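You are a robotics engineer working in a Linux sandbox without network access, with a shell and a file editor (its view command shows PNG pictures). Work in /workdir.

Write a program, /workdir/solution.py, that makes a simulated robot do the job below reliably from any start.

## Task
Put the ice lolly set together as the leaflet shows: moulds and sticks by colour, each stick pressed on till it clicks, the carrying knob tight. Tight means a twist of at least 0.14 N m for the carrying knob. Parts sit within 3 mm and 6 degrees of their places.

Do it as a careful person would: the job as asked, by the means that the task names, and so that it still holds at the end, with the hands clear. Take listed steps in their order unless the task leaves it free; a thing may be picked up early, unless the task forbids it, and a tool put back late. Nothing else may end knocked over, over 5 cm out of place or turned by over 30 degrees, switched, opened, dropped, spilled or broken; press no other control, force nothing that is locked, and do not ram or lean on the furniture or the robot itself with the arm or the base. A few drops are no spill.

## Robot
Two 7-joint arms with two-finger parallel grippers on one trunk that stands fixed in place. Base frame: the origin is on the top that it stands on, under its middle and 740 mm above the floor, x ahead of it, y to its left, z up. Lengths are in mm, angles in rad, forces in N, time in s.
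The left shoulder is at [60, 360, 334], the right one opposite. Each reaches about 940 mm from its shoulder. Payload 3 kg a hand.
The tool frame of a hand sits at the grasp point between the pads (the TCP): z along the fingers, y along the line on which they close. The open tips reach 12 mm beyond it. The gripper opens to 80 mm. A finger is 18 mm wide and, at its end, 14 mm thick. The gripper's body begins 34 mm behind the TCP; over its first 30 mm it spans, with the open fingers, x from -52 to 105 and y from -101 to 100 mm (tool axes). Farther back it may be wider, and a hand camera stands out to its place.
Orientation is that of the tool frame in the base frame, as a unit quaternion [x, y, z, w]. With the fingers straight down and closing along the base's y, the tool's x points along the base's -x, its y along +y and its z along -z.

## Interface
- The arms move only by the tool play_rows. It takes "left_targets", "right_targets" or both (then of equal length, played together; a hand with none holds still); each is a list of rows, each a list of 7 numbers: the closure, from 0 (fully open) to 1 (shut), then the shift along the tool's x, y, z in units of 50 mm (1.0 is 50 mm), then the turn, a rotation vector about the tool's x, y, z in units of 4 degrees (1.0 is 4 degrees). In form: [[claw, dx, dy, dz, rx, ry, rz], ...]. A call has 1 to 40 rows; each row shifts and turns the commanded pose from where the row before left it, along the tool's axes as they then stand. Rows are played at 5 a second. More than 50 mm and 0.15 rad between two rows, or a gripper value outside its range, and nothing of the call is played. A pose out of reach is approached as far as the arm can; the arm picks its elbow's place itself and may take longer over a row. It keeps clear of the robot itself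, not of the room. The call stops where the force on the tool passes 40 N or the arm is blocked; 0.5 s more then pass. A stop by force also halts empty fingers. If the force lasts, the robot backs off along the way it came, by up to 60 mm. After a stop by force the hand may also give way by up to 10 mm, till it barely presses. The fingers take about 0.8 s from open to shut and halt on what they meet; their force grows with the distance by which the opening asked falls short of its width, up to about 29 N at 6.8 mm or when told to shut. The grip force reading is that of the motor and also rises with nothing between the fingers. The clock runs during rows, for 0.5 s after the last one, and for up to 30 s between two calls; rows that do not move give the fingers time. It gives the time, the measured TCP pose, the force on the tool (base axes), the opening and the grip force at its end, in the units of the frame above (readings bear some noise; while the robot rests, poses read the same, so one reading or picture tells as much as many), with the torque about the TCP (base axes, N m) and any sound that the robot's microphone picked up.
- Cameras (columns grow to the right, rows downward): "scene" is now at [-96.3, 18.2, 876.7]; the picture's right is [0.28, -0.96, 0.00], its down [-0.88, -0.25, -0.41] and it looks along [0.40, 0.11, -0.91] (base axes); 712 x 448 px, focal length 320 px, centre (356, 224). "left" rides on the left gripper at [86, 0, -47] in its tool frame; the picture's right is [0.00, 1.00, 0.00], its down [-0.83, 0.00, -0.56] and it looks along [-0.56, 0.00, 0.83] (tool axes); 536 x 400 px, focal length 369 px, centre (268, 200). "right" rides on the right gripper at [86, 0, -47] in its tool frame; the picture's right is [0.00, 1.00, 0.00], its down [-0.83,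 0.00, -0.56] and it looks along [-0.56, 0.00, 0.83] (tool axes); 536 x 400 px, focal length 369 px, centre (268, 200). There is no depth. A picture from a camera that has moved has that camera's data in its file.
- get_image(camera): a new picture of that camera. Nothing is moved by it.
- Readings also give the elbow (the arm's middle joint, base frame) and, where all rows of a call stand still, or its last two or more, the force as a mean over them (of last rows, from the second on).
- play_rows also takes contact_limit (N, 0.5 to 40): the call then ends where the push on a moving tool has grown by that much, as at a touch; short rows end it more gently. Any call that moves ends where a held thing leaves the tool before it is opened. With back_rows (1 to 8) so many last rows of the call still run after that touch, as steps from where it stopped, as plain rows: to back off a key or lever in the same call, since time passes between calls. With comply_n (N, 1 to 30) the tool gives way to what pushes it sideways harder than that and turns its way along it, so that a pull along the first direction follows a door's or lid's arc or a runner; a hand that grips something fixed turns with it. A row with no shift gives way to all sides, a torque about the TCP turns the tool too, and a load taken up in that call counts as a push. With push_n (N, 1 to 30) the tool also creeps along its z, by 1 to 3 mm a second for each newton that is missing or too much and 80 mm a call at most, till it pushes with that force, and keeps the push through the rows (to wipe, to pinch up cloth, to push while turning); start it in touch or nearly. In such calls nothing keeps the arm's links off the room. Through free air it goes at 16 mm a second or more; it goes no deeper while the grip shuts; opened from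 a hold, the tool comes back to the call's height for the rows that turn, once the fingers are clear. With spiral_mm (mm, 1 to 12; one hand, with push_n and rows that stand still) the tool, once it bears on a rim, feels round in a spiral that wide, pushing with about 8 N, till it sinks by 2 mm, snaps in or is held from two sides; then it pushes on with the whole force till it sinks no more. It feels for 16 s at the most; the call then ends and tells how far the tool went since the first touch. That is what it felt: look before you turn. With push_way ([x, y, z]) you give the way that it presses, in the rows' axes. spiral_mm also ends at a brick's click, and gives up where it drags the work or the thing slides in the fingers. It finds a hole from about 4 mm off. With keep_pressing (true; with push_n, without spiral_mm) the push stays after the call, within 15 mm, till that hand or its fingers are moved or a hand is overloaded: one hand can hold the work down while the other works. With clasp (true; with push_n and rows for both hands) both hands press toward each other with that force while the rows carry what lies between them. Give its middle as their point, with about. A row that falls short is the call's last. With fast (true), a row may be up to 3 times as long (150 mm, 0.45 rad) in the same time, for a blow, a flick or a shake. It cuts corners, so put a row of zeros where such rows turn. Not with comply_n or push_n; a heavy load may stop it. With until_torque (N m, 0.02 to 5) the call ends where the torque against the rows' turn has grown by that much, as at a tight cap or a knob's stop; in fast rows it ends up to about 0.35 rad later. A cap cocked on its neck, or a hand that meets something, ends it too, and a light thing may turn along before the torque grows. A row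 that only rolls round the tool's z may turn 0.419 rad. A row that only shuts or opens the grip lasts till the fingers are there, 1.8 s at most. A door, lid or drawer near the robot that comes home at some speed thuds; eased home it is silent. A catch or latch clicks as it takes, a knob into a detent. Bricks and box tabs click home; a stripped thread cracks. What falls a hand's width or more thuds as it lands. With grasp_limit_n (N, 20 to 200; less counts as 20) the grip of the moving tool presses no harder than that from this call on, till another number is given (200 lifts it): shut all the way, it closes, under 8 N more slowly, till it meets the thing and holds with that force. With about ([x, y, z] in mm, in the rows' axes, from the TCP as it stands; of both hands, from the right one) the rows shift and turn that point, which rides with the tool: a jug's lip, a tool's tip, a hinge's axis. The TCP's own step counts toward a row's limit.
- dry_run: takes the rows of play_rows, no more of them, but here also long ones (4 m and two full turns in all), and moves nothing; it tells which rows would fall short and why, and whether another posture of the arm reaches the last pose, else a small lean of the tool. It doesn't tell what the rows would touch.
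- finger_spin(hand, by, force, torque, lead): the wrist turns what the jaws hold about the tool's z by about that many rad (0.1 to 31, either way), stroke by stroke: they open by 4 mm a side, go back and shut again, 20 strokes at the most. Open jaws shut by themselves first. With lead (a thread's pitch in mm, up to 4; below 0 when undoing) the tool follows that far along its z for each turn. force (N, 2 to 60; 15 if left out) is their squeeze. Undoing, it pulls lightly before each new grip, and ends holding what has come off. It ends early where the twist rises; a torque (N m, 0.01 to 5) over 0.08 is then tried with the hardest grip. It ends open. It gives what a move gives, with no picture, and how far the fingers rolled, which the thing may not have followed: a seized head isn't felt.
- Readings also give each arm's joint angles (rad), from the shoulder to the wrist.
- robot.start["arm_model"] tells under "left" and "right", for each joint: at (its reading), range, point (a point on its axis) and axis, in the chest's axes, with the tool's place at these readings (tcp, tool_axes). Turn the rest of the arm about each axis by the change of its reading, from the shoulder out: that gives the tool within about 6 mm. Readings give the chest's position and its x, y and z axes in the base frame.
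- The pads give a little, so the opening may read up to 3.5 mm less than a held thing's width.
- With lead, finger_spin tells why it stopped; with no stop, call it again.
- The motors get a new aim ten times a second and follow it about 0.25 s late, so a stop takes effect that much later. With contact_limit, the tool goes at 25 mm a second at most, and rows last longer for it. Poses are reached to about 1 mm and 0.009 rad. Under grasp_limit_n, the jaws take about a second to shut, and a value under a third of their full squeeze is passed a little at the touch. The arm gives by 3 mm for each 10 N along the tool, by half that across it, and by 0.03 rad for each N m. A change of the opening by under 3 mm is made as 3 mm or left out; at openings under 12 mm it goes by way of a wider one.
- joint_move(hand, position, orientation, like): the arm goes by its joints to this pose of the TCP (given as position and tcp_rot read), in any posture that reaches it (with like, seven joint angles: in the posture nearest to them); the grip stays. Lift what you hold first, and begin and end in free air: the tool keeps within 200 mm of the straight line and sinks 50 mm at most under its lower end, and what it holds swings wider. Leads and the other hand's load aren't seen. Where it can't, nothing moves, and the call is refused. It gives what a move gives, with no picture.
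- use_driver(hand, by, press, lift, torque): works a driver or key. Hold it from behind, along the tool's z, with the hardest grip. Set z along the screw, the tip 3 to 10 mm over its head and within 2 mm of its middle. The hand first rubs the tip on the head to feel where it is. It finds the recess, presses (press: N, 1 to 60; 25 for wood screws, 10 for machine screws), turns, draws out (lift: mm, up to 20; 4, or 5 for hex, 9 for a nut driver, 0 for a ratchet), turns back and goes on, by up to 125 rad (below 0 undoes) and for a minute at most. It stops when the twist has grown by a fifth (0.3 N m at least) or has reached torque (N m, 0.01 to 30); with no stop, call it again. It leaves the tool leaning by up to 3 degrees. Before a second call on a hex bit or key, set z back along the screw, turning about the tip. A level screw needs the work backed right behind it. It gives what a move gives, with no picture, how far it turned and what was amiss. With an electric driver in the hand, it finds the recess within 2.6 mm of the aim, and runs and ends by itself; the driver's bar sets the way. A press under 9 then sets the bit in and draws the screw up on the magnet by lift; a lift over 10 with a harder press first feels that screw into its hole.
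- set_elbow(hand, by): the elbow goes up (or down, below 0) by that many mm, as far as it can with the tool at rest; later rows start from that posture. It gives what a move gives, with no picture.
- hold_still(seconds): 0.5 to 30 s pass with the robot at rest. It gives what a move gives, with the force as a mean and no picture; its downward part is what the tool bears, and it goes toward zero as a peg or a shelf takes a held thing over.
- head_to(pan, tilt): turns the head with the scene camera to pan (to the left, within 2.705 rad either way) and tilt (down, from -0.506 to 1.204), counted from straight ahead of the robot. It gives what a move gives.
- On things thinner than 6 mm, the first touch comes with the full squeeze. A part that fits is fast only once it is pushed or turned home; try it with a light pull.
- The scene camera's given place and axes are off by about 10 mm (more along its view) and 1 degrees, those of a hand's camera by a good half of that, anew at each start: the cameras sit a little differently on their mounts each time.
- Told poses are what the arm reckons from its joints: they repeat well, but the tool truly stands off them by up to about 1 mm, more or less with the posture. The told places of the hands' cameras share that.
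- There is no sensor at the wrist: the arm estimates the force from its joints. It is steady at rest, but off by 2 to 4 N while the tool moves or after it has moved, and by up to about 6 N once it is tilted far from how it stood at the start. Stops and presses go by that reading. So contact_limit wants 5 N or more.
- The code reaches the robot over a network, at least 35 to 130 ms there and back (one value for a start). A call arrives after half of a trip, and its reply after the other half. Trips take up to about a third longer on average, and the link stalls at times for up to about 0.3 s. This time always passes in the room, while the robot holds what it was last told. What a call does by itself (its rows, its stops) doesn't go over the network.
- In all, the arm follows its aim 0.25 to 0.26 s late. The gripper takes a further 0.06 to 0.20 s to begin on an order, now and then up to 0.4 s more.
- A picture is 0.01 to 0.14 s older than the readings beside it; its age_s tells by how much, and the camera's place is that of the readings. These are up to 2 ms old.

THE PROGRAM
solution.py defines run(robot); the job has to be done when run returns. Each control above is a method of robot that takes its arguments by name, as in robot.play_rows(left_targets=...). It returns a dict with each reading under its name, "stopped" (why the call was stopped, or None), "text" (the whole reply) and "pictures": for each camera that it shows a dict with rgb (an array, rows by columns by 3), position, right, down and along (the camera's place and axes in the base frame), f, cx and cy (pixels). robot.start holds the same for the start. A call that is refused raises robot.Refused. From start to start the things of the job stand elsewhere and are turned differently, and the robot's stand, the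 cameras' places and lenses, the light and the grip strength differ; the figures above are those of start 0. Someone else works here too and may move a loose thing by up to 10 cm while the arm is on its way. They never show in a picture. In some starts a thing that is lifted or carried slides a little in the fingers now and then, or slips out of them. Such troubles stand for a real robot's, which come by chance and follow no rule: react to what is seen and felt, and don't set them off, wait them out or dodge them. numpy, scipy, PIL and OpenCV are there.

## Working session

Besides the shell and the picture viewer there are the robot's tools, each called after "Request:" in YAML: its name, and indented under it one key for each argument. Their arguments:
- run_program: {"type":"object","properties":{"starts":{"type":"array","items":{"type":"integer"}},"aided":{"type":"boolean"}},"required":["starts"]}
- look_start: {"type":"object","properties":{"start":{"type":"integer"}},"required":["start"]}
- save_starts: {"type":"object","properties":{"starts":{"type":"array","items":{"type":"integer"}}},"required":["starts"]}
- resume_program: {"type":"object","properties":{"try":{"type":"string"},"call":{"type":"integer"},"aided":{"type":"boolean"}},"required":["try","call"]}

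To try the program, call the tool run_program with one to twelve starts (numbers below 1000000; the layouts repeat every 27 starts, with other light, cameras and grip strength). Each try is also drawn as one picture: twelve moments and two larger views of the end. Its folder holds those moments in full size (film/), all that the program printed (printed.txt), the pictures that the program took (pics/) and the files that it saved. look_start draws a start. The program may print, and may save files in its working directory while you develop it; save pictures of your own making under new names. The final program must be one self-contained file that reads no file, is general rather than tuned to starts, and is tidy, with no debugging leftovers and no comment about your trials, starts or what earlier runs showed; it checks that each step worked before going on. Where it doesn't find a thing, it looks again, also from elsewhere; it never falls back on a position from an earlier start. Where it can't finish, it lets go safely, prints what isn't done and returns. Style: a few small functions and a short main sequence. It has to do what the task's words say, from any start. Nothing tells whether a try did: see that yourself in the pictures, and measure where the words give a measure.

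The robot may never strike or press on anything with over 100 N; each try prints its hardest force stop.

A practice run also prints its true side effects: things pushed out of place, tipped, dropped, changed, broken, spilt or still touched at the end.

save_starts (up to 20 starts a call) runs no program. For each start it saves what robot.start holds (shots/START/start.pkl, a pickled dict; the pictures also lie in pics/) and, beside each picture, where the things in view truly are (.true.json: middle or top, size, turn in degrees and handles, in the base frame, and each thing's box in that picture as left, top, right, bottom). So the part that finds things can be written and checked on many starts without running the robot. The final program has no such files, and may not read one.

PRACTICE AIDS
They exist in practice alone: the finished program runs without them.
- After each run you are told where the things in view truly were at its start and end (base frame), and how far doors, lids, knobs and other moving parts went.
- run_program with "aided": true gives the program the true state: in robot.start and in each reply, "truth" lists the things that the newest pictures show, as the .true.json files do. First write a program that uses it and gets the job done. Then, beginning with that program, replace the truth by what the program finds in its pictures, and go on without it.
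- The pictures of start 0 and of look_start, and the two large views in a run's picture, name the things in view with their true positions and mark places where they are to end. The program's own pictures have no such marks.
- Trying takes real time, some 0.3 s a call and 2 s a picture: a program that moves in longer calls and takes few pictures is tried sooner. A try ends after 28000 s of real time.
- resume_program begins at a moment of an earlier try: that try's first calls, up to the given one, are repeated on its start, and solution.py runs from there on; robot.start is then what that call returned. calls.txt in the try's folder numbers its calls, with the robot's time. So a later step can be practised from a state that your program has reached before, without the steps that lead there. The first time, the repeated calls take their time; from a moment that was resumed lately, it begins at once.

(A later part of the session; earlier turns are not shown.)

```bash
cd /workdir && sed -n 1,560p solution.py
```

```text
"""Assemble the ice lolly set: six moulds, six sticks and the carrying knob, in the leaflet's order.

Lengths are in mm and, unless a name says otherwise, in the robot's base frame.
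"""
from collections import Counter
from dataclasses import dataclass, field, replace
from functools import cache
from itertools import islice, product

import cv2
import numpy as np
from scipy.ndimage import gaussian_filter
from scipy.spatial.distance import cdist
from scipy.spatial.transform import Rotation

# ---------------------------------------------------------------- geometry

EX, EY, UP = np.eye(3)
DOWN = np.diag([-1.0, 1.0, -1.0])


def norm(v):
    return np.sqrt(np.einsum("...i,...i", v, v))


def unit(v):
    return v / np.maximum(norm(v), 1e-9)[..., None]


def turn(axis, degrees):
    return Rotation.from_rotvec(np.radians(degrees) * np.asarray(axis, float)).as_matrix()


def angle(a, b):
    return np.degrees(np.arccos(np.clip(unit(a) @ unit(b), -1, 1)))


def frame(axis, toward=EX):
    """Axes (as columns) with z along `axis` and x as near to `toward` as may be."""
    y = np.cross(axis, toward)
    y = unit(y if norm(y) > 1e-6 else np.cross(axis, toward + [0.3, 0.5, 0.7]))
    return np.stack([np.cross(y, axis), y, axis], 1)


def outside(*excess):
    """Signed distance to a box, given by how much a point exceeds it along each axis."""
    return np.sqrt((np.maximum(excess, 0) ** 2).sum(0)) + np.minimum(np.max(excess, 0), 0)


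# Outlines of the round things as (height, radius), from their lower end up.
PROFILES = {
    "mould": [(0, 10.7), (1.2, 12), (25.5, 12), (29.5, 15), (48, 15), (52, 18), (73.4, 18), (73.5, 19),
              (75, 19)],
    "stick": [(-0.3, 1.8), (1, 3), (35.4, 3), (35.5, 13), (41.4, 14.8), (41.5, 21.9), (46.7, 22.6),
              (46.8, 8.2), (53, 7), (65, 7.8), (73, 7.3), (75.7, 5.3)],
    "knob": [(0.2, 8.4), (0.8, 8.9), (17, 8.9), (25, 7), (56.5, 7), (64.8, 18.4), (80, 18.5), (82, 16.2)],
    "socket": [(13.5, 18.6), (17, 16.5), (35, 16.6)],
    "plate": [(0, 86.6), (10, 86.4), (12, 85)],
    "post": [(12.8, 15.5), (19, 10.8), (50.4, 10.8), (50.5, 3.9), (64, 3.9)],
    "pin": [(0, 3.5), (30, 3.5)],
}
PROFILES = {kind: np.array(rows, float) for kind, rows in PROFILES.items()}
# Rings (height, radius) that show on their upper faces.
RINGS = {"mould": [(75, 16)], "socket": [(34, 12.3)], "stick": [(46.7, 20.5)]}
# The same things as stacks of cylinders (from, to, radius), for keeping clear of them.
DRUMS = {
    "mould": [(0, 28, 12), (28, 50, 15), (50, 75, 18.6)],
    "stick": [(0, 36, 3), (36, 42, 14.5), (41.5, 46.5, 22.5), (46, 76, 7.7)],
    "knob": [(0, 62, 8.6), (61, 82, 19)],
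    "socket": [(12, 35, 17)],
    "plate": [(0, 12, 87)],
    "post": [(12, 50, 11), (50, 64, 4)],
    "pin": [(0, 30, 3.5)],
}
BLOCKS = {"mould holder": (210, 210, 16), "stick holder": (150, 210, 44), "leaflet": (193, 420, 265),
          "counter": (500, 1000, 450)}
LEAFLET_LEAN = 148  # how far the card's top edge stands behind its bottom edge
FLOORS = (0, BLOCKS["mould holder"][2], BLOCKS["stick holder"][2])
SOCKET_ORDER = ("yellow", "green", "blue", "purple", "white", "red")
SOCKET_CIRCLE = 62
SEAT_HEIGHT = {"mould": 12.3, "stick": 45.3, "knob": 50}


def cylindric(height, radius, bearing):
    return np.stack(np.broadcast_arrays(radius * np.cos(bearing), radius * np.sin(bearing), height), -1)


def flanks(profile):
    """Height, radius and slope at places all along a profile's sides."""
    rows = []
    for low, high in zip(profile, profile[1:]):
        count = int((high - low)[0] / 2.4)
        rows += [(*(low + (high - low) * (i + 0.5) / count), (high - low)[1] / (high - low)[0])
                 for i in range(count)]
    return np.array(rows).T


def rims(kind):
    """A profile's outer corners as (height, radius, normals of the two faces, whether it is sharp)."""
    profile = np.vstack([PROFILES[kind][0] * [1, 0], PROFILES[kind], PROFILES[kind][-1] * [1, 0]])
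    normals = unit(np.diff(profile, axis=0)) @ [[0, 1], [-1, 0]]
    found = [(*ring, np.array([[1.0, 0], [1, 0]]), True) for ring in RINGS.get(kind, ())]
    for corner, before, after in zip(profile[1:], normals, normals[1:]):
        if before[1] * after[0] - before[0] * after[1] > 0.2:
            found.append((*corner, np.array([before, after]), before @ after < 0.5))
    return found


FLANKS = {kind: flanks(profile) for kind, profile in PROFILES.items()}
RIMS = {kind: rims(kind) for kind in PROFILES}


@dataclass(eq=False)
class Round:
    """A round thing: `foot` is the middle of its lower end, `axis` points to its upper end."""
    kind: str
    colour: str
    foot: np.ndarray
    axis: np.ndarray = field(default_factory=UP.copy)

    @property
    def key(self):
        return self.kind, self.colour

    @property
    def name(self):
        return "carrying knob" if self.kind == "knob" else f"{self.colour} {self.kind}"

    @property
    def middle(self):
        return self.at((PROFILES[self.kind][0, 0] + PROFILES[self.kind][-1, 0]) / 2)

    @property
    def span(self):
        return 87 if self.kind == "plate" else 23 + 40 * norm(self.axis[:2])

    @property
    def top(self):
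        return self.middle[2] + 48

    def pieces(self):
        return [self]

    def at(self, height):
        return self.foot + height * self.axis

    def moved(self, rotation, shift):
        return replace(self, foot=rotation @ self.foot + shift, axis=rotation @ self.axis)

    def polar(self, points):
        offset = points - self.foot
        height = offset @ self.axis
        return height, np.sqrt(np.maximum(norm(offset) ** 2 - height ** 2, 0))

    def contains(self, points):
        height, radius = self.polar(points)
        return radius < np.interp(height, *PROFILES[self.kind].T, left=0, right=0) - 0.2

    def outline(self, eye):
        """Points on the edges that it may show to an eye, with the edges' directions."""
        axes = frame(self.axis, eye - self.foot)
        away, _, above = (eye - self.foot) @ axes
        height, radius, slope = FLANKS[self.kind]
        cosine = (radius + slope * (above - height)) / max(away, 1e-6)
        grazed = np.tile(abs(cosine) < 0.98, 2)
        bearing = np.arccos(np.clip(cosine, -1, 1))
        bearing, (height, radius, slope) = np.append(bearing, -bearing), np.tile(FLANKS[self.kind], 2)
        points = [cylindric(height, radius, bearing)[grazed]]
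        ways = [cylindric(np.ones_like(slope), slope, bearing)[grazed]]
        for height, radius, normals, sharp in RIMS[self.kind]:
            bearing = np.linspace(0, 2 * np.pi, int(np.clip(radius * 2.4, 8, 60)), endpoint=False)
            facing = np.stack([np.full_like(bearing, above - height), away * np.cos(bearing) - radius], 1)
            faces_seen = (facing @ normals.T > 0).sum(1)
            bearing = bearing[(faces_seen == 1) | (faces_seen == 2) & sharp]
            points.append(cylindric(height, radius, bearing))
            ways.append(cylindric(0, 1, bearing + np.pi / 2))
        return self.foot + np.vstack(points) @ axes.T, np.vstack(ways) @ axes.T

    def patches(self):
        """(colour, points, weight): where its colour is to be seen, and where not."""
        profile = PROFILES[self.kind]
        heights = np.linspace(profile[0, 0] + 3, profile[-1, 0] - 3, 54)
        if self.axis[2] < -0.9:
            heights = np.resize(heights[[0, -1]], 54)  # stood on its head, it shows mainly its two ends
        if self.kind == "stick":
            heights[::3] = 44
        if self.kind == "mould" and self.axis[2] > 0.8 and self.foot[2] < 30:
            heights[:] = 74  # seen from above, its glossy side mirrors the table
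        radii, bearings = np.interp(heights, *profile.T), np.arange(54) * 2.4
        inner = cylindric(heights, np.maximum(radii - 3, 0), bearings)
        outer = cylindric(heights.mean() + 1.2 * (heights - heights.mean()), radii + 8, bearings)
        return [(self.colour, self.foot + points @ frame(self.axis).T, weight)
                for points, weight in ((inner, 1), (outer, -0.6))]

    def distance(self, points):
        height, radius = self.polar(points)
        return np.min([outside(np.maximum(low - height, height - high), radius - size)
                       for low, high, size in DRUMS[self.kind]], 0)


class Standing:
    """Something that stands flat on the table, with its `foot` there and turned by `yaw` degrees."""

    @property
    def middle(self):
        return self.foot

    def moved(self, rotation, shift):
        return replace(self, foot=rotation @ self.foot + shift,
                       yaw=self.yaw + np.degrees(np.arctan2(rotation[1, 0], rotation[0, 0])))


@dataclass(eq=False)
class Block(Standing):
    """A holder, the counter with all that is on it, or the leaflet, which is a wedge that leans back."""
    kind: str
    foot: np.ndarray
    yaw: float = 0.0

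    @property
    def span(self):
        return np.hypot(*BLOCKS[self.kind][:2]) / 2

    @property
    def top(self):
        return BLOCKS[self.kind][2]

    def pieces(self):
        return [self]

    def face(self, across):
        """Points of the upper face, given from -1 to 1 along its two sides."""
        length, width, height = BLOCKS[self.kind]
        u, v = np.asarray(across, float).T
        x, z = u * length / 2, np.full_like(u, height)
        if self.kind == "leaflet":
            x, z = LEAFLET_LEAN * (u + 1) / 2 - length / 2, height * (u + 1) / 2
        return self.foot + np.stack([x, v * width / 2, z], 1) @ turn(UP, self.yaw).T

    def outline(self, eye):
        steps = np.linspace(-0.95, 0.95, 24)
        across = np.array([pair for end, step in product((-1, 1), steps) for pair in ((end, step), (step, end))])
        points = self.face(across)
        return points, unit(self.face(across + (abs(across) < 1) * 0.01) - points)

    def patches(self):
        steps = np.linspace(-1, 1, 14)
        border = np.array([pair for end, step in product((-1, 1), steps) for pair in ((end, step), (step, end))])
        margin = 24 / np.array(BLOCKS[self.kind][:2])
        inner, outer = self.face(border * (1 - margin)), self.face(border * (1 + margin))
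        colour = "white" if self.kind == "leaflet" else "wood"
        return [(colour, inner[inner[:, 2] < 90], 1), (colour, outer[outer[:, 2] < 90], -1)]

    def contains(self, points):
        return self.distance(points) < (-6 if self.kind == "leaflet" else -0.2)

    def distance(self, points):
        size = np.array(BLOCKS[self.kind], float)
        local = (points - self.foot) @ turn(UP, self.yaw) - UP * size[2] / 2
        box = outside(*np.moveaxis(abs(local) - size / 2, -1, 0))
        if self.kind != "leaflet":
            return box
        return np.maximum(box, (local + size / 2) @ unit(np.array([-size[2], 0, LEAFLET_LEAN]))) - 4


@dataclass(eq=False)
class Stand(Standing):
    """The stand with the (kind, colour) of all that is on it."""
    foot: np.ndarray
    yaw: float = 0.0
    fitted: tuple = ()

    def socket(self, colour):
        if colour not in SOCKET_ORDER:
            return self.foot
        bearing = np.radians(self.yaw + 60 * SOCKET_ORDER.index(colour))
        return self.foot + SOCKET_CIRCLE * np.array([np.cos(bearing), np.sin(bearing), 0])

    def seat(self, kind, colour):
        return Round(kind, colour, self.socket(colour) + UP * SEAT_HEIGHT[kind])

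    def patches(self):
        bearings = np.arange(8) * np.pi / 4
        return [(colour, self.socket(colour) + cylindric(87 if ("mould", colour) in self.fitted else 32, 15, bearings),
                 0.2) for colour in SOCKET_ORDER if colour != "white"]

    def pieces(self):
        return ([Round("plate", "white", self.foot), Round("post", "grey", self.foot)]
                + [Round("socket", colour, self.socket(colour)) for colour in SOCKET_ORDER]
                + [self.seat(*part) for part in self.fitted])


# ---------------------------------------------------------------- the arm's shape and joints

LOW = np.array([-2.862, -1.728, -2.862, 0.105, -2.862, -0.576, -3.648])
HIGH = np.array([2.862, 1.728, 2.862, 3.037, 2.862, 3.124, 2.077])
MIRROR = {"left": np.array([-1, 1, -1, 1, -1, 1, -1]), "right": np.ones(7)}
SHOULDER = {"left": np.array([60.0, 360, 334]), "right": np.array([60.0, -360, 334])}
UPPER_ARM, FOREARM, HAND = np.array([[82.5, 0, 316], [-82.5, 0, 384], [-88, 0, 207]])
CAMERA = np.array([86.0, 0, -47])


def joint(axis, radians):
    """Rotation matrices about a base axis (0, 1 or 2) for an array of angles."""
    i, j = (axis + 1) % 3, (axis + 2) % 3
    matrix = np.zeros(np.shape(radians) + (3, 3))
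    matrix[..., axis, axis] = 1
    matrix[..., i, i] = matrix[..., j, j] = np.cos(radians)
    matrix[..., j, i] = np.sin(radians)
    matrix[..., i, j] = -np.sin(radians)
    return matrix


def forward(side, posture):
    """Tool position, tool axes and balls (x, y, z, radius) that cover the arm's links."""
    q = np.asarray(posture) * MIRROR[side]
    base = joint(2, q[..., 0])
    upper = base @ joint(1, q[..., 1]) @ joint(2, q[..., 2])
    lower = upper @ joint(1, q[..., 3])
    twisted = lower @ joint(2, q[..., 4])
    hand = twisted @ joint(1, q[..., 5])
    elbow = SHOULDER[side] + upper @ UPPER_ARM
    wrist = elbow + lower @ FOREARM
    links = [(SHOULDER[side], base, [(0, -65, 0, 65), (0, 65, 0, 65)]),
             (SHOULDER[side], upper, [(0, 0, 120, 65), (0, 0, 220, 62)]),
             (elbow, lower, [(0, -50, 0, 62), (0, 50, 0, 62), (-82, 0, 100, 62), (-82, 0, 170, 58)]),
             (wrist, twisted, [(0, 45, -150, 48), (0, 80, -75, 40), (0, 65, 0, 58), (0, -10, 0, 55)]),
             (wrist, hand, [(-88, 0, -35, 50), (-88, 0, 25, 50)])]
    balls = []
    for origin, axes, local in links:
        for *centre, radius in local:
            place = origin + axes @ np.array(centre, float)
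            balls.append(np.concatenate([place, np.full(place.shape[:-1] + (1,), radius)], -1))
    return wrist + hand @ HAND, hand @ joint(2, q[..., 6]), np.stack(balls, -2)


def postures(side, position, axes, count=90):
    """All postures that put the tool at this pose, for `count` settings of the last joint."""
    roll = np.linspace(LOW[6], HIGH[6], count) * MIRROR[side][6]
    hand = axes @ joint(2, -roll)
    span = position - hand @ HAND - SHOULDER[side]
    a, b = norm(UPPER_ARM), norm(FOREARM)
    with np.errstate(invalid="ignore"):
        bend = (np.arccos(((span ** 2).sum(1) - a * a - b * b) / (2 * a * b))
                + np.arcsin(UPPER_ARM[0] / a) - np.arcsin(FOREARM[0] / b))
        in_forearm = UPPER_ARM @ joint(1, bend) + FOREARM
        in_hand = np.einsum("nji,nj->ni", hand, span)
        spread = np.arccos(in_forearm[:, 2] / np.hypot(in_hand[:, 0], in_hand[:, 2]))
    found = []
    for way in (1, -1):
        nod = (np.arctan2(-in_hand[:, 0], in_hand[:, 2]) + way * spread + 1) % (2 * np.pi) - 1
        seen = np.einsum("nij,nj->ni", joint(1, nod), in_hand) * np.sign(in_forearm[:, :1])
        twist = -np.arctan2(seen[:, 1], seen[:, 0])
        upper = hand @ joint(1, -nod) @ joint(2, -twist) @ joint(1, -bend)
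        for lean in (1, -1):
            found.append(np.stack([np.arctan2(lean * upper[:, 1, 2], lean * upper[:, 0, 2]),
                                   lean * np.arccos(np.clip(upper[:, 2, 2], -1, 1)),
                                   np.arctan2(lean * upper[:, 2, 1], -lean * upper[:, 2, 0]),
                                   bend, twist, nod, roll], 1))
    found = np.vstack(found)
    swivel, lean, twist = found[:, :3].T
    # With the upper arm about upright, the first and the third joint turn about one axis; the first is to do it.
    upright = (abs(lean) < 0.25) & (abs(lean * np.sin(twist)) < 0.02)
    in_plane = np.stack([(swivel + twist + np.pi) % (2 * np.pi) - np.pi, lean * np.cos(twist), 0 * twist], 1)
    found[upright, :3] = in_plane[upright]
    found *= MIRROR[side]
    return found[((found >= LOW) & (found <= HIGH)).all(1)]


def strain(posture):
    """How awkward a posture is: near the joints' ends, or far from elbow up and wrist straight."""
    play = np.minimum(posture - LOW, HIGH - posture)
    return ((np.maximum(0.4 - play, 0) ** 2).sum(-1) * 25 + 0.5 * posture[..., 2] ** 2
            + 0.15 * posture[..., 4] ** 2 + 0.1 * posture[..., 0] ** 2
            + 3 * np.maximum(0.9 - posture[..., 3], 0))


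def finger_balls(gap):
    """Balls (x, y, z, radius) in the tool frame that cover the fingers at this opening."""
    finger = [(x, y, z, 3) for x, y, z in product((-6.5, 0, 6.5), (3, 7.5, 12), (9, 4, -1, -6))]
    finger += [(x, y + slant, z, 4) for x, y, (z, slant)
               in product((-6.5, 0, 6.5), (5, 12), ((-12, 2), (-18, 5), (-24, 8), (-31, 10)))]
    return np.array([(x, way * (gap / 2 + y), z, r) for way in (1, -1) for x, y, z, r in finger])


@cache
def hand_balls(gap):
    """The same for the whole hand, with its camera."""
    balls = [(x, y, -44, 10) for x, y in product((-11, 0, 11), np.linspace(-92, 92, 21))]
    balls += [(x, y, z, 16) for x, y, z in product((-15, 15), np.linspace(-87, 87, 10), (-68, -97))]
    balls += [(-41, y, z, 14) for y, z in product((-8, 8), (-58, -75))]
    balls += [(91, 0, -57, 26), (62, 0, -73, 12), (45, 0, -84, 12), (0, 0, -140, 47),
              (0, 68, -135, 26), (0, -68, -135, 26)]
    return np.vstack([finger_balls(gap), balls])


def part_balls(part):
    """Balls that cover a round part."""
    rim = frame(part.axis)[:, :2] @ [np.cos(np.arange(10) * np.pi / 5), np.sin(np.arange(10) * np.pi / 5)]
    balls = []
    for low, high, radius in DRUMS[part.kind]:
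        size = min(radius, (high - low) / 2, 8)
        for height in np.linspace(low + size, high - size, 1 + int((high - low) / size / 1.5)):
            spokes = rim.T * (radius - size) if radius > size + 1 else np.zeros((1, 3))
            balls += [(*(part.at(height) + spoke), size) for spoke in spokes]
    return np.array(balls)


def carried(balls, position, axes):
    """Balls given in a tool frame, in the base frame (for one pose or an array of poses)."""
    centres = np.asarray(position)[..., None, :] + balls[:, :3] @ np.swapaxes(axes, -1, -2)
    return np.concatenate([centres, np.broadcast_to(balls[:, 3:], centres.shape[:-1] + (1,))], -1)


def room(balls, thing):
    """The least distance from the balls to one thing."""
    return (thing.distance(balls[..., :3]) - balls[..., 3]).min(-1)


def clearance(balls, things):
    """The least distance from the balls to the table and these things, told up to 40."""
    centres, radii = balls[..., :3].reshape(-1, 3), balls[..., 3].ravel()
    gaps = np.minimum(centres[:, 2] - radii, 40)
    lowest = centres[:, 2] - radii - 40
    for thing in things:
        near = np.flatnonzero(lowest < thing.top)
        near = near[norm(centres[near, :2] - thing.middle[:2]) < thing.span + radii[near] + 40]
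        if len(near):
            gaps[near] = np.minimum(gaps[near], thing.distance(centres[near]) - radii[near])
    return gaps.reshape(balls.shape[:-1]).min(-1)


def separation(balls, others):
    """The least distance between two sets of balls."""
    apart = (cdist(balls[..., :3].reshape(-1, 3), others[:, :3]) - others[:, 3]).min(1)
    return (apart.reshape(balls.shape[:-1]) - balls[..., 3]).min(-1)


# Balls that cover the mast with its foot, and the two arm bases.
TRUNK = np.array([(0, 0, 25, 58), (25, 0, 80, 56)] + [(0, 0, z, 34) for z in range(130, 900, 35)]
                 + [(60, y, z, 100) for y in (-360, 360) for z in (0, 55, 110)]
                 + [(60, y, z, 70) for y in (-360, 360) for z in (190, 240, 290, 334)], float)


# ---------------------------------------------------------------- seeing

# Each colour as a line, from pale to deep, in (log red/green, log green/blue) beside the table's colour.
HUES = {"table": ((0.01, 0.0), (0.02, 0.03)), "wood": ((0.04, 0.18), (0.13, 0.3)),
        "neutral": ((-0.1, -0.12), (-0.2, -0.3)), "yellow": ((-0.03, 0.45), (0.2, 2)),
        "red": ((0.35, 0.05), (1.6, -0.1)), "purple": ((0.05, -0.42), (0.6, -1.1)),
        "blue": ((-0.3, -0.42), (-1, -0.8)), "green": ((-0.25, 0.25), (-1.2, 0.8))}


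def hue_tables():
    """For each colour, how likely a pixel is of it, over a grid of hues from -2 to 2."""
    grid = np.stack(np.meshgrid(*[np.linspace(-2, 2, 201)] * 2), -1)
    odds = {}
    for colour, (pale, deep) in HUES.items():
        way = np.subtract(deep, pale)
        share = np.clip((grid - pale) @ way / (way @ way), 0, 1)
        odds[colour] = np.exp(-norm(grid - pale - share[..., None] * way) / 0.04)
    return {colour: (odd / sum(odds.values())).astype(np.float32) for colour, odd in odds.items()}


HUE_TABLES = hue_tables()


@dataclass
class Camera:
    """How a hand's camera truly sits (shift in mm, turn in degrees, in its own axes), and its colour cast."""
    error: np.ndarray = field(default_factory=lambda: np.zeros(6))
    cast: np.ndarray = None
    calibrated: bool = False


def sample(image, pixels):
    pixels = np.asarray(pixels, np.float32)
    return cv2.remap(image, pixels[..., 0], pixels[..., 1], cv2.INTER_LINEAR, borderMode=cv2.BORDER_REPLICATE)


def contrast(one, other):
    """How much two tones differ; hue counts for more than brightness, which shadows change too."""
    mean, change = (one + other) / 2, other - one
    lighter = (change * unit(mean + 10)).sum(-1) ** 2
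    return np.sqrt(6 * np.maximum((change ** 2).sum(-1) - lighter, 0) + lighter / 2) / (norm(mean) + 60)


class View:
    """A picture with the place that it was taken from; `fingers` are balls that may cover some of it."""

    def __init__(self, picture, camera, fingers):
        self.camera, self.fingers = camera, fingers
        self.focus, self.centre = picture["f"], np.array([picture["cx"], picture["cy"]]) - 0.5
        self.told_eye = np.array(picture["position"], float)
        self.told_axes = Rotation.from_matrix([picture[way] for way in ("right", "down", "along")]).as_matrix()
        self.tone = cv2.GaussianBlur(picture["rgb"].astype(np.float32), (0, 0), 0.7)
        shade = np.log(self.tone + 10)
        hue = shade[..., :2] - shade[..., 1:]
        if camera.cast is None:
            camera.cast = np.median(hue, (0, 1))
        self.hue, self.light = hue - camera.cast, shade[..., 1] - np.median(shade[..., 1])
        self.settle()

    def settle(self):
        """Take the camera's error as it is now known into account."""
        self.eye = self.told_eye + self.camera.error[:3] @ self.told_axes
        self.axes = turn(self.camera.error[3:], 1).T @ self.told_axes
        self.clear = np.zeros(self.tone.shape[:2], np.uint8)
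        self.clear[3:-3, 3:-3] = 1
        depths = (self.fingers[:, :3] - self.eye) @ self.axes[2]
        for ball, depth in zip(self.fingers[depths > 20], depths[depths > 20]):
            spot = self.pixels(ball[:3]).round().astype(int).tolist()
            cv2.circle(self.clear, spot, int(self.focus * (ball[3] + 1.5) / depth), 0, -1)

    def pixels(self, points):
        local = (points - self.eye) @ self.axes.T
        return self.centre + self.focus * local[..., :2] / np.maximum(local[..., 2:], 1)

    def clear_of(self, block):
        """The pixels that show neither the fingers nor this block."""
        points = block.face(list(product(np.linspace(-1.03, 1.03, 9), repeat=2)))
        points = np.vstack([points, points * [1, 1, 0]])
        pixels = self.pixels(points[(points - self.eye) @ self.axes[2] > 30]).astype(np.int32)
        mask = self.clear.copy()
        return cv2.fillConvexPoly(mask, cv2.convexHull(pixels), 0) if len(pixels) > 2 else mask

    def merit(self, point):
        """How much of a thing at this point the picture tells."""
        near = self.pixels(point + 25 * np.vstack([np.eye(3), -np.eye(3)]))
        return sample(self.clear, near[None]).mean() / norm(point - self.eye)

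    def coloured(self, colour, shaded=0.0):
        """How likely each pixel is of this colour; in the shade, white and grey take on the table's hue."""
        table = HUE_TABLES.get(colour, HUE_TABLES["neutral"] + np.float32(shaded) * HUE_TABLES["table"])
        odds = sample(table, (self.hue + 2) * 50)
        if colour == "white":
            odds *= np.interp(self.light, (-0.3, 0.2), (0.7, 1))
        if colour == "grey":
            odds *= np.interp(self.light, (0, 0.35), (1, 0.2))
        return odds

    def shows(self, points, things):
        """Which of the points are in the picture and not behind one of these things."""
        shown = sample(self.clear, self.pixels(points)[None])[0] > 0
        ways = unit(self.eye - points)
        far = min(norm(self.eye - points.mean(0)), 240)
        rays = points[:, None] + ways[:, None] * (1.2 + far * np.linspace(0, 1, 56) ** 2)[:, None]
        reach = norm(points - points.mean(0)).max()
        for thing in things:
            if isinstance(thing, Round):
                aside = norm(np.cross(thing.middle - points.mean(0), unit(self.eye - points.mean(0))))
                if aside > reach + (90 if thing.kind == "plate" else 50):
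                    continue
            shown[shown] = ~thing.contains(rays[shown]).any(1)
        return shown

    def outline(self, thing, around):
        """The points of a thing's outline that the picture shows, with the outline's direction at each."""
        points, ways = map(np.vstack, zip(*(piece.outline(self.eye) for piece in thing.pieces())))
        shown = self.shows(points, thing.pieces() + around)
```

```bash
cd /workdir && sed -n 560,1130p solution.py
```

```text
        shown = self.shows(points, thing.pieces() + around)
        return points[shown], ways[shown]

    def edges_across(self, pixels, normals, reach):
        """Where edges lie on short lines through the pixels: offsets, and how clear the edge is at each."""
        steps = np.arange(-reach - 1, reach + 1.01, 0.5)
        along = normals @ [[0, 1], [-1, 0]]
        lines = pixels[:, None] + steps[:, None] * normals[:, None]
        tones = sum(sample(self.tone, lines + side * along[:, None]) for side in (-1.5, 0, 1.5)) / 3
        slope, step = contrast(tones[:, :-2], tones[:, 2:]), contrast(tones[:, :-4], tones[:, 4:])
        before, here, after = slope[:, :-2], slope[:, 1:-1], slope[:, 2:]
        between = np.clip((before - after) / np.minimum(before - 2 * here + after, -1e-6), -1, 1)
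        return steps[2:-2] + between / 4, ((here >= before) & (here > after)) * step ** 2 / (step ** 2 + 0.008)


def edge_terms(thing, view, around, reach):
    """For each visible point of the thing's outline: how it shifts in the picture when the thing or
    the camera shifts and turns, and the edges that lie near it."""
    points, ways = view.outline(thing, around)
    if len(points) < 2:
        return None
    pixels = view.pixels(points)
    normals = unit(view.pixels(points + 0.1 * ways) - pixels) @ [[0, 1], [-1, 0]]
    shift = np.stack([((view.pixels(points + 0.1 * way) - pixels) * normals).sum(1) * 10 for way in np.eye(3)], 1)
    slopes = np.hstack([shift, np.radians(np.cross(points - thing.middle, shift)), -shift @ view.axes.T,
                        -np.radians(np.cross(points - view.eye, shift)) @ view.axes.T])
    return slopes, *view.edges_across(pixels, normals, reach)


def rough_step(slopes, clarity, reach):
    """The best of many random changes of the unknowns, drawn ever closer round the best so far."""
    random = np.random.default_rng(0)
    best = np.zeros((1, slopes.shape[1]))
    thin = slice(None, None, 1 + len(slopes) // 250)
    for count, scatter, blur in ((5000, 1, 5), (2500, 0.35, 3.5), (1500, 0.15, 2.2)):
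        fits = cv2.GaussianBlur(clarity[thin].astype(np.float32), (0, 0), blur, sigmaY=0.01)
        trials = best[np.arange(count) % len(best)] + scatter * random.normal(size=(count, best.shape[1]))
        columns = np.clip((trials @ slopes[thin].T + reach) * 2 - 0.5, 0, fits.shape[1] - 1).astype(int)
        best = trials[np.argsort(-fits[np.arange(len(fits)), columns].sum(1))[:25]]
    return best[0]


def fine_step(slopes, offsets, clarity, step, so_far):
    """The change of the unknowns, near `step`, that lays the outline on the edges."""
    for width in np.geomspace(1.8, 0.8, 8):
        weights = clarity * np.exp(-0.5 * ((offsets - (slopes @ step)[:, None]) / width) ** 2)
        weights /= (weights.sum(1, keepdims=True) + 0.15) * width ** 2 * 3
        step = np.linalg.solve((slopes.T * weights.sum(1)) @ slopes + np.eye(len(step)),
                               slopes.T @ (weights * offsets).sum(1) - so_far)
    return step


def refine(thing, views, spread, around=(), axes=np.eye(3), camera_spread=np.zeros(6), reaches=(12, 5, 3)):
    """Lay a thing's outline on the edges in the views.

    `spread` tells how far it may be off (mm along and degrees about `axes`); with `camera_spread` the
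    views' camera is corrected as well. Returns the thing and the share of its outline that lies on edges.
    """
    scale = np.diag(np.append(spread, camera_spread).astype(float))
    scale[:3, :3], scale[3:6, 3:6] = axes @ scale[:3, :3], axes @ scale[3:6, 3:6]
    total = np.zeros(12)
    for reach in reaches:
        terms = [term for term in (edge_terms(thing, view, list(around), reach) for view in views) if term]
        if not terms:
            return thing, 0.0
        slopes, offsets, clarity = map(np.vstack, zip(*terms))
        boldness = min(1.5 * reach / reaches[0], 1)
        step = boldness * rough_step(boldness * slopes @ scale, clarity, reach) if reach > 6 else np.zeros(12)
        step = fine_step(slopes @ scale, offsets, clarity, step, total)
        total += step
        change = scale @ step
        spin = turn(change[3:6], 1)
        thing = thing.moved(spin, thing.middle + change[:3] - spin @ thing.middle)
        if np.any(camera_spread):
            views[0].camera.error = views[0].camera.error + change[6:]
            for view in views:
                view.settle()
    misses = offsets - (slopes @ change)[:, None]
    return thing, (clarity * np.exp(-0.5 * misses ** 2)).max(1).sum() / (len(misses) + 8)


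class Volume:
    """The colours that some views agree on, on a grid over the table."""
    CORNER, EXTENT = np.array([-40.0, -680, 0]), np.array([760, 1400, 104])

    def __init__(self, views, step, leaflet=None):
        """With the leaflet given, it is left out, and so are wide colourless areas such as the floor."""
        self.views, self.step, self.leaflet, self.known = views, step, leaflet, {}
        ticks = [np.arange(low, low + size + 1, step, dtype=np.float32) for low, size in zip(self.CORNER, self.EXTENT)]
        self.points = np.stack(np.meshgrid(*ticks, indexing="ij"), -1)
        self.shape = self.points.shape[:3]
        self.pixels = [view.pixels(self.points.reshape(self.shape[0], -1, 3)).astype(np.float32) for view in views]
        self.masks = [view.clear_of(leaflet) if leaflet else view.clear for view in views]
        self.count = sum(map(sample, self.masks, self.pixels))

    def of(self, colour):
        if colour not in self.known:
            total = 0
            for view, mask, pixels in zip(self.views, self.masks, self.pixels):
                odds = view.coloured(colour) * mask
                if self.leaflet and colour not in HUES:
                    size = int(100 * view.focus / view.eye[2])
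                    odds *= np.interp(cv2.blur(odds, (size, size)), (0.25, 0.55), (1, 0.35))
                total += sample(cv2.GaussianBlur(odds, (0, 0), self.step / 4), pixels)
            self.known[colour] = (total / (self.count + np.float32(0.5))).reshape(self.shape)
        return self.known[colour]

    def spots(self, colour, barred):
        """The grid cells (as flat indices) with the most marked patches of a colour, but for barred ones."""
        size = 8 / self.step
        dense = gaussian_filter(self.of(colour)[..., :int(90 / self.step)], size).max(2)
        marked = dense - 0.7 * gaussian_filter(dense, 4 * size)
        marked[barred] = -1
        return np.argsort(-marked.ravel())[:1200]

    def search(self, candidates, cells=None):
        """Slide the candidates, given about the origin, over the table; yields fits that differ, the best first."""
        if cells is None:
            cells = np.flatnonzero((abs(self.points[:, :, 0, 1]) < 540) & (self.points[:, :, 0, 0] > 90))
        strides = np.array([self.shape[1] * self.shape[2], self.shape[2], 1])
        scores = np.zeros((len(candidates), len(cells)), np.float32)
        for score, candidate in zip(scores, candidates):
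            for colour, points, weight in candidate.patches():
                offsets = np.round(points / self.step).astype(int)
                offsets[:, 2] = offsets[:, 2].clip(0, self.shape[2] - 1)
                places = cells * self.shape[2] + (offsets @ strides)[:, None]
                score += weight * self.of(colour).take(places, mode="clip").mean(0)
        shifts = self.points[:, :, 0].reshape(-1, 3)[cells]
        ways = np.array([getattr(candidate, "axis", UP) for candidate in candidates])
        heights = np.array([candidate.middle[2] for candidate in candidates])
        for _ in range(30):
            best, cell = np.unravel_index(scores.argmax(), scores.shape)
            yield scores[best, cell], candidates[best].moved(np.eye(3), shifts[cell])
            alike = (ways @ ways[best] > 0.8) & (abs(heights - heights[best]) < 20)
            scores[np.ix_(alike, norm(shifts - shifts[cell]) < 25)] = -1


def lowest(kind, tilt):
    """The height of a tilted part's lowest point above its foot."""
    return (PROFILES[kind] @ [np.cos(np.radians(tilt)), -np.sin(np.radians(tilt))]).min()


# Ways for a part to rest, as (tilts, heights of its lowest point, how many guesses are worth a close match).
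USUAL_POSES = (((0,), (0, 4, 8, 16), 8), ((12, 30), (4, 8, *FLOORS), 5), ((65, 82, 100, 119), (8, *FLOORS), 8),
               ((180,), (8, *FLOORS), 4))
ALL_POSES = [(tilts, range(0, 48, 8), 14) for tilts in ((0,), (15, 30), (45, 60), (75, 90), (105, 120), (150, 180))]


def resting(kind, colour, tilts, floors):
    """A part over the origin, at these tilts and all bearings, with its lowest point at these heights."""
    candidates = []
    for tilt, floor in product(tilts, floors):
        for bearing in np.linspace(0, 360, max(1, round(18 * np.sin(np.radians(tilt)))), endpoint=False):
            axis = turn(UP, bearing) @ turn(EY, tilt) @ UP
            candidates.append(Round(kind, colour, UP * (floor - lowest(kind, tilt)) - axis * [38, 38, 0], axis))
    return candidates


def colour_share(part, views, around):
    """How much of what is to be seen of a part has its colour."""
    points = part.patches()[0][1]
    odds = [sample(view.coloured(part.colour, 0.6), view.pixels(points)[None])[0][view.shows(points, around)]
            for view in views]
    return np.concatenate(odds).sum() / (sum(map(len, odds)) + 10)


def rests(part, around, slack=0):
    """Whether a part could rest there: on something, and not sunk into it but for its lower end."""
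    balls = part_balls(part)
    upper = balls[part.polar(balls[:, :3])[0] > 38]
    return clearance(balls, around) < 6 + slack and clearance(upper, around) > -7 - slack


def match(guess, views, around, spread=(3, 3, 3, 7, 7, 7), reaches=(12, 7, 3), axes=np.eye(3)):
    """A part near the guess as the views show it, with a score from 0 to 1 for how well it matches them."""
    views = sorted(views, key=lambda view: -view.merit(guess.middle))[:5]
    part, edges = refine(guess, views, spread, around, axes, reaches=reaches)
    return edges * np.sqrt(colour_share(part, views, around)), part


def best_match(key, volume, around, cells, poses, **options):
    """The best (score, part) for a (kind, colour) that rests in one of these poses over one of these grid cells."""
    best = 0.0, None
    for tilts, floors, count in poses:
        guesses = (guess for _, guess in volume.search(resting(*key, tilts, floors), cells) if rests(guess, around, 7))
        for guess in islice(guesses, count):
            score, part = match(guess, volume.views, around, **options)
            if score > best[0] and rests(part, around):
                best = score, part
            if best[0] > 0.52:
                return best
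    return best


def find_part(key, volume, around):
    """The best match for a part anywhere on the table, but for where other things have its colour."""
    rivals = [thing for thing in around if thing.kind in ("socket", "post", *SEAT_HEIGHT) and thing.colour == key[1]]
    points = volume.points[:, :, 3]
    bars = [norm((points - thing.middle)[..., :2]) < 20 for thing in rivals]
    bars += [norm(points[..., :2] - ball[:2]) < ball[3] for ball in TRUNK]
    cells = volume.spots(key[1], np.any(bars + [volume.leaflet.distance(points) < 0], 0))
    return best_match(key, volume, around, cells, USUAL_POSES)


def find_near(known, volume, around):
    """The best match for a part near where it is known to be, however it may have fallen."""
    cells = np.flatnonzero(norm((volume.points[:, :, 0] - known.middle)[..., :2]) < 75)
    return best_match(known.key, volume, around, cells, ALL_POSES, spread=(4, 4, 4, 9, 9, 9), reaches=(20, 7, 3))


def find_parts(wanted, views, around, least):
    """(score, part) for each wanted (kind, colour) that scores at least so much; the better claim has a spot."""
    volume, found = Volume(views, 4, next(thing for thing in around if thing.kind == "leaflet")), {}
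    claims = {key: find_part(key, volume, around) for key in wanted}
    while claims:
        key = max(claims, key=lambda key: claims[key][0])
        score, part = claims.pop(key)
        if score < least:
            break
        found[key], around = (score, part), around + [part]
        for other, (score, rival) in claims.items():
            apart = norm(rival.middle - part.middle) if rival else 0
            if apart < 30 or score < 0.4 and (apart < 90 or rival.colour == part.colour):
                claims[other] = find_part(other, volume, around)
    return found


# ---------------------------------------------------------------- moving an arm

PARKED = np.array([0.3, -0.7, 0, 1.6, 0, 1.7, 0])
READY = np.array([0.35, -0.35, 0, 2.1, 0, 1.39, 0])
OPEN, SHUT = 80.0, 0.0
HOVER = 90


class Setback(Exception):
    """A step did not work out; looking again and starting it anew may help."""


class NoWay(Setback):
    """An arm cannot get to a goal."""


@dataclass(eq=False)
class Goal:
    """A tool pose, the posture to take it in, and what that costs."""
    cost: float
    position: np.ndarray
    axes: np.ndarray
    posture: np.ndarray


class Arm:
    """One arm: its commanded pose, what it holds, and the moves that it can make."""

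    def __init__(self, robot, side, table):
        self.robot, self.side, self.table = robot, side, table
        self.other = None
        self.held, self.tries = None, 0
        self.opening = OPEN
        self.camera = Camera()
        self.read(robot.start)
        self.position, self.axes = self.measured

    def read(self, reply):
        self.measured = (np.array(reply[self.side + "_position"], float),
                         Rotation.from_quat(reply[self.side + "_tcp_rot"]).as_matrix())
        self.posture = np.array(reply[self.side + "_joint angles"], float)
        self.force = np.array(reply[self.side + "_force"], float)
        self.gap = reply[self.side + "_finger_gap"]
        if self.held and any(sound in str(reply.get("heard")) for sound in ("snap", "click")):
            self.table.done_up.add(self.held.key)
        if self.held and ("left the tool" in (reply["stopped"] or "") or self.gap < 1.5):
            lost, self.held = self.held, None
            self.position, self.axes = self.measured
            raise Setback(f"the {lost.name} slipped out of the fingers")
        return reply

    def play(self, rows, **options):
        """Play rows of (shift in mm, turn in degrees), given in the tool's axes."""
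        claw = 1 - self.opening / OPEN
        rows = [[claw, *(np.array(row[:3]) / 50).tolist(), *(np.array(row[3:]) / 4).tolist()] for row in rows]
        reply = self.read(self.robot.play_rows(**{self.side + "_targets": rows}, **options))
        if reply["stopped"] or "push_n" in options or norm(self.position - self.measured[0]) > 5:
            self.position, self.axes = self.measured
        return reply

    def line(self, position, axes=None, step=25, **options):
        """Move the tool along a straight line; only a touch that is asked for may stop it."""
        axes = self.axes if axes is None else axes
        shift = position - self.position
        spin = np.degrees(Rotation.from_matrix(self.axes.T @ axes).as_rotvec())
        count = int(np.clip(np.ceil(max(norm(shift) / step, norm(spin) / 6)), 1, 40))
        rows = [[*(shift @ self.axes @ turn(spin, i / count) / count), *(spin / count)] for i in range(count)]
        self.position, self.axes = position, axes
        stopped = self.play(rows, **options)["stopped"]
        if stopped and ("contact_limit" not in options or "blocked" in stopped):
            raise Setback(f"the {self.side} arm was stopped: {stopped}")

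    def feel(self, position, axes):
        """Move along a straight line slowly, and give up at a touch."""
        self.line(position, axes, step=6, contact_limit=11)
        if norm(self.position - position) > 4:
            raise Setback(f"the {self.side} hand met something on its way")

    def grip(self, opening):
        self.opening = opening
        self.play([np.zeros(6)])
        return self.gap

    def let_go(self, opening):
        """Open the fingers and draw back along them."""
        self.held = None
        self.grip(opening)
        self.line(self.position - HOVER * self.axes[:, 2])

    def tool_balls(self, gap=None):
        balls = hand_balls(self.gap if gap is None else gap)
        return np.vstack([balls, part_balls(self.held)]) if self.held else balls

    def body(self, posture=None):
        """Balls that cover the whole arm, with what it holds."""
        position, axes, links = forward(self.side, self.posture if posture is None else posture)
        return np.concatenate([links, carried(self.tool_balls(), position, axes)], -2)

    def rivals(self, posture=None):
        """Balls that cover the rest of the robot, with the other arm as it stands or in this posture."""
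        body = self.other.body(posture)
        return np.vstack([TRUNK, body[:14], body[14::3]])

    def best_posture(self, position, axes, things, rivals):
        """The easiest posture for a tool pose in which the links stay clear, as a Goal, or None."""
        found = postures(self.side, position, axes)
        costs = strain(found)
        order = np.argsort(costs)[:25]
        if not len(order):
            return None
        links = forward(self.side, found[order])[2]
        free = clearance(links, things) > 20
        free &= separation(links[:, 4:], rivals) > 20
        best = order[free.argmax()]
        return Goal(costs[best], position, axes, found[best]) if free.any() else None

    def follow(self, posture, position, axes):
        """The posture that a short straight move from `posture` would end in, or None."""
        found = postures(self.side, position, axes, 240)
        change = abs(found - posture) @ np.array([0.4, 1, 0.4, 1, 1, 1, 0.6])
        costs = strain(found) + 3 * change + np.where(change > 1.6, np.inf, 0)
        return found[costs.argmin()] if np.isfinite(costs).any() else None

    def raised(self, posture):
        """Postures like this one with the tool higher up."""
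        position, axes, _ = forward(self.side, posture)
        inward = unit((SHOULDER[self.side] - position) * [1, 1, 0])
        shifts = 90 * UP, 70 * EX + 40 * UP, 70 * inward + 90 * UP, 70 * EX + 170 * UP, 170 * UP - 80 * inward
        found = (self.follow(posture, position + shift, axes) for shift in shifts)
        return [posture for posture in found if posture is not None]

    def rooms(self, path, things, rivals):
        """For each posture, the arm's room from the things, from the rest of the robot and from its own shoulder."""
        balls = self.body(path)
        return np.array([clearance(balls[:, 4:], things), separation(balls[:, 4::2], rivals) - 10,
                         separation(balls[:, 14::2], balls[0, :2])])

    def leg_is_free(self, start, end, things, rivals):
        """Whether the joints can go straight from one posture to another."""
        path = np.linspace(start, end, 6 + int(abs(end - start).max() * 14))
        position = forward(self.side, path)[0]
        if (position[:, 2].min() < position[[0, -1], 2].min() - 40
                or norm(position - np.linspace(position[0], position[-1], len(path))).max() > 180):
            return False
        rooms = self.rooms(path, things, rivals)
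        return all(rooms.min(1) >= np.minimum(25, rooms[:, [0, -1]].min(1) - 2))

    def stops(self, goal):
        """Postures to go by on the way to a goal: likely ones first, then ever more random ones."""
        likely = self.raised(goal) + self.raised(self.posture) + [READY, PARKED]
        yield from likely
        random = np.random.default_rng(0)
        for scatter in np.linspace(0.15, 0.7, 400):
            one, other = random.choice(likely + [self.posture, goal], 2)
            stop = one + (other - one) * random.random() ** 3 + scatter * random.normal(size=7)
            yield np.clip(stop, LOW + 0.1, HIGH - 0.1)

    def routes(self, goal):
        """Free chains of postures that lead to the goal, grown from both ends."""
        things, rivals = self.table.things(), self.rivals()
        trees = [[self.posture]], [[goal]]

        def link(tree, stop):
            near = tree[:1] + sorted(tree[1:], key=lambda chain: abs(chain[-1] - stop).max())[:3]
            return next((chain + [stop] for chain in near if self.leg_is_free(chain[-1], stop, things, rivals)), None)

        if link(trees[0], goal):
            yield [goal]
        for stop in self.stops(goal):
            if self.rooms(stop[None], things, rivals).min() > 25:
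                links = [link(tree, stop) for tree in trees]
                for tree, chain in zip(trees, links):
                    tree += [chain] if chain else []
                if all(links):
                    yield links[0][1:] + links[1][-2::-1]

    def joint_move(self, position, axes, posture):
        reply = self.robot.joint_move(hand=self.side, position=position.tolist(), like=posture.tolist(),
                                      orientation=Rotation.from_matrix(axes).as_quat().tolist())
        self.position, self.axes = position, axes
        if self.read(reply)["stopped"]:
            self.position, self.axes = self.measured
            raise Setback(f"the {self.side} arm was stopped: {reply['stopped']}")

    def swing(self, position, axes, posture):
        """One leg of a route: straight if it is a mere short shift, else by the joints.

        The joints go in short stages, as over a long one the robot may choose a way of its own, or none.
        """
        change, distance = abs(posture - self.posture).max(), norm(position - self.position)
        if change < 0.8 and distance < 200 and abs(axes - self.axes).max() < 0.05:
            return self.line(position, axes)
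        stages = 1 + int(max(change / 0.8, distance / 150 if self.held else 0))
        for stage in np.linspace(self.posture, posture, stages + 1)[1:-1]:
            self.joint_move(*forward(self.side, stage)[:2], stage)
        self.joint_move(position, axes, posture)

    def travel(self, goal):
        """Go through free air to a Goal."""
        for _ in range(3):
            before = self.posture
            for chain, _ in zip(self.routes(goal.posture), range(14)):
                try:
                    for posture in chain[:-1]:
                        self.swing(*forward(self.side, posture)[:2], posture)
                    return self.swing(goal.position, goal.axes, goal.posture)
                except self.robot.Refused:
                    if self.posture is not before:
                        break
            if self.posture is before:
                break
        raise NoWay(f"the {self.side} arm found no way")

    def park(self):
        if abs(self.posture - PARKED).max() > 0.3:
            self.travel(Goal(0, *forward(self.side, PARKED)[:2], PARKED))

    def look(self, past_load=True):
        """A new picture from this hand's camera, with the fingers and what they hold masked out."""
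        cover = [carried(finger_balls(arm.gap), *arm.measured) for arm in (self, self.other)]
        cover += [part_balls(self.load())] if self.held and past_load else []
        return View(self.robot.get_image(camera=self.side)["pictures"][self.side], self.camera, np.vstack(cover))

    def load(self):
        """What the hand holds, in the base frame."""
        return self.held.moved(self.measured[1], self.measured[0])

    def hold(self, part):
        self.held = part.moved(self.measured[1].T, -self.measured[0] @ self.measured[1])

    def viewpoints(self, target, distance, leans=(0, 15, 30, -15), yaws=range(0, 360, 30)):
        """Goals from which the camera sees the target from this far, the easiest first."""
        things, balls, rivals = self.table.things(), self.tool_balls(), self.rivals()
        standoff = CAMERA + distance * unit(np.array([-0.47, 0, 0.88]))
        goals = []
        for lean, yaw in product(leans, yaws):
            axes = turn(UP, yaw) @ DOWN @ turn(EY, lean)
            position = target - axes @ standoff
            hand = carried(balls, position, axes)
            if clearance(hand, things) > 25 and separation(hand, rivals) > 45:
                goal = self.best_posture(position, axes, things, rivals)
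                if goal:
                    goals.append(replace(goal, cost=goal.cost + abs(lean - 10) / 40))
        return sorted(goals, key=lambda goal: goal.cost)


# ---------------------------------------------------------------- finding things

STEPS = [(kind, colour) for kind in ("mould", "stick")
         for colour in ("blue", "green", "purple", "yellow", "white", "red")] + [("knob", "grey")]
# Spots (x, y) that the left hand's camera looks at from high up, with the hand's yaw and lean; mirrored for the right.
OVERVIEW = ((330, 280, 0, 30), (340, 260, -90, 5), (330, 40, -40, 30))
WIDER_OVERVIEW = ((220, 120, -30, 20), (380, 470, 20, 30), (430, 230, -45, 10), (200, 480, 60, 10))


class Table:
    """What is known of the things on the table."""

    def __init__(self):
        self.stand = self.leaflet = self.counter = self.pin_offset = None
        self.holders = []
        self.loose = {}
        self.done_up = set()
        self.misses = Counter()
        self.random = np.random.default_rng(0)

    def things(self, but=None):
        fixed = [piece for thing in (self.stand, self.leaflet, self.counter) if thing for piece in thing.pieces()]
        return fixed + self.holders + [part for key, part in self.loose.items() if key != but]

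    def is_well_on(self, points):
        """Whether points are well away from the table's edges; the leaflet marks its middle."""
        return (abs(points[..., 1] - self.leaflet.foot[1]) < 460) & (points[..., 0] > 100)

    @property
    def fitted(self):
        return self.stand.fitted if self.stand else ()


def overview(arm, spots):
    arm.other.park()
    if not arm.held:
        arm.grip(OPEN)
    sign, views = (1 if arm.side == "left" else -1), []
    for x, y, yaw, lean in spots:
        for goal in arm.viewpoints(np.array([x, sign * y, 0.0]), 480, (lean,), (sign * yaw,)):
            arm.travel(goal)
            views.append(arm.look())
    return views


def look_around(arm, target, distance, count):
    """Pictures of a spot from several sides."""
    arm.other.park()
    goals, views = [], []
    for farther in (1, 1.4, 1.9):
        if len(goals) < count:
            goals += arm.viewpoints(target, farther * distance)
    while goals and len(views) < count:
        def cost(goal):
            sight = target - goal.position - goal.axes @ CAMERA
            alike = sum(np.exp(-(angle(sight, target - view.eye) / 30) ** 2) for view in views)
            return goal.cost + 0.2 * abs(goal.posture - arm.posture).max() + 6 * alike
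        goal = min(goals, key=cost)
        goals.remove(goal)
        try:
            arm.travel(goal)
        except NoWay:
            goals = goals[::2]
            continue
        views.append(arm.look())
    if not views:
        raise Setback(f"the {arm.side} hand found no place to look from")
    return views


def find_block(kind, volume, around):
    yaws = range(-30, 31, 5) if kind == "leaflet" else range(-90, 90, 6)
    fits = []
    for colours, guess in islice(volume.search([Block(kind, np.zeros(3), yaw) for yaw in yaws]), 5):
        block, edges = refine(guess, volume.views, (6, 6, 0, 0, 0, 3), around, reaches=(12, 4))
        fits.append((colours * edges, block))
    score, block = max(fits, key=lambda fit: fit[0])
    if score < 0.1:
        raise Setback(f"the {kind} is not to be seen")
    return block


def find_leaflet(table, volume):
    """The leaflet stands at the table's far edge, so all that is behind it is out of bounds."""
    table.leaflet = find_block("leaflet", volume, [])
    table.counter = table.counter or Block("counter", table.leaflet.foot + EX * (115 + BLOCKS["counter"][0] / 2))


def find_stand(volume, fitted):
    score, stand = next(volume.search([Stand(np.zeros(3), yaw, fitted) for yaw in range(0, 360, 8)]))
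    if score < 0.3:
        raise Setback("the stand is not to be seen")
    return stand


def calibrate(arm, table, views):
    """Find how the hand's camera truly sits, from pictures of the stand; returns all the pictures."""
    volume = Volume(views, 8)
```

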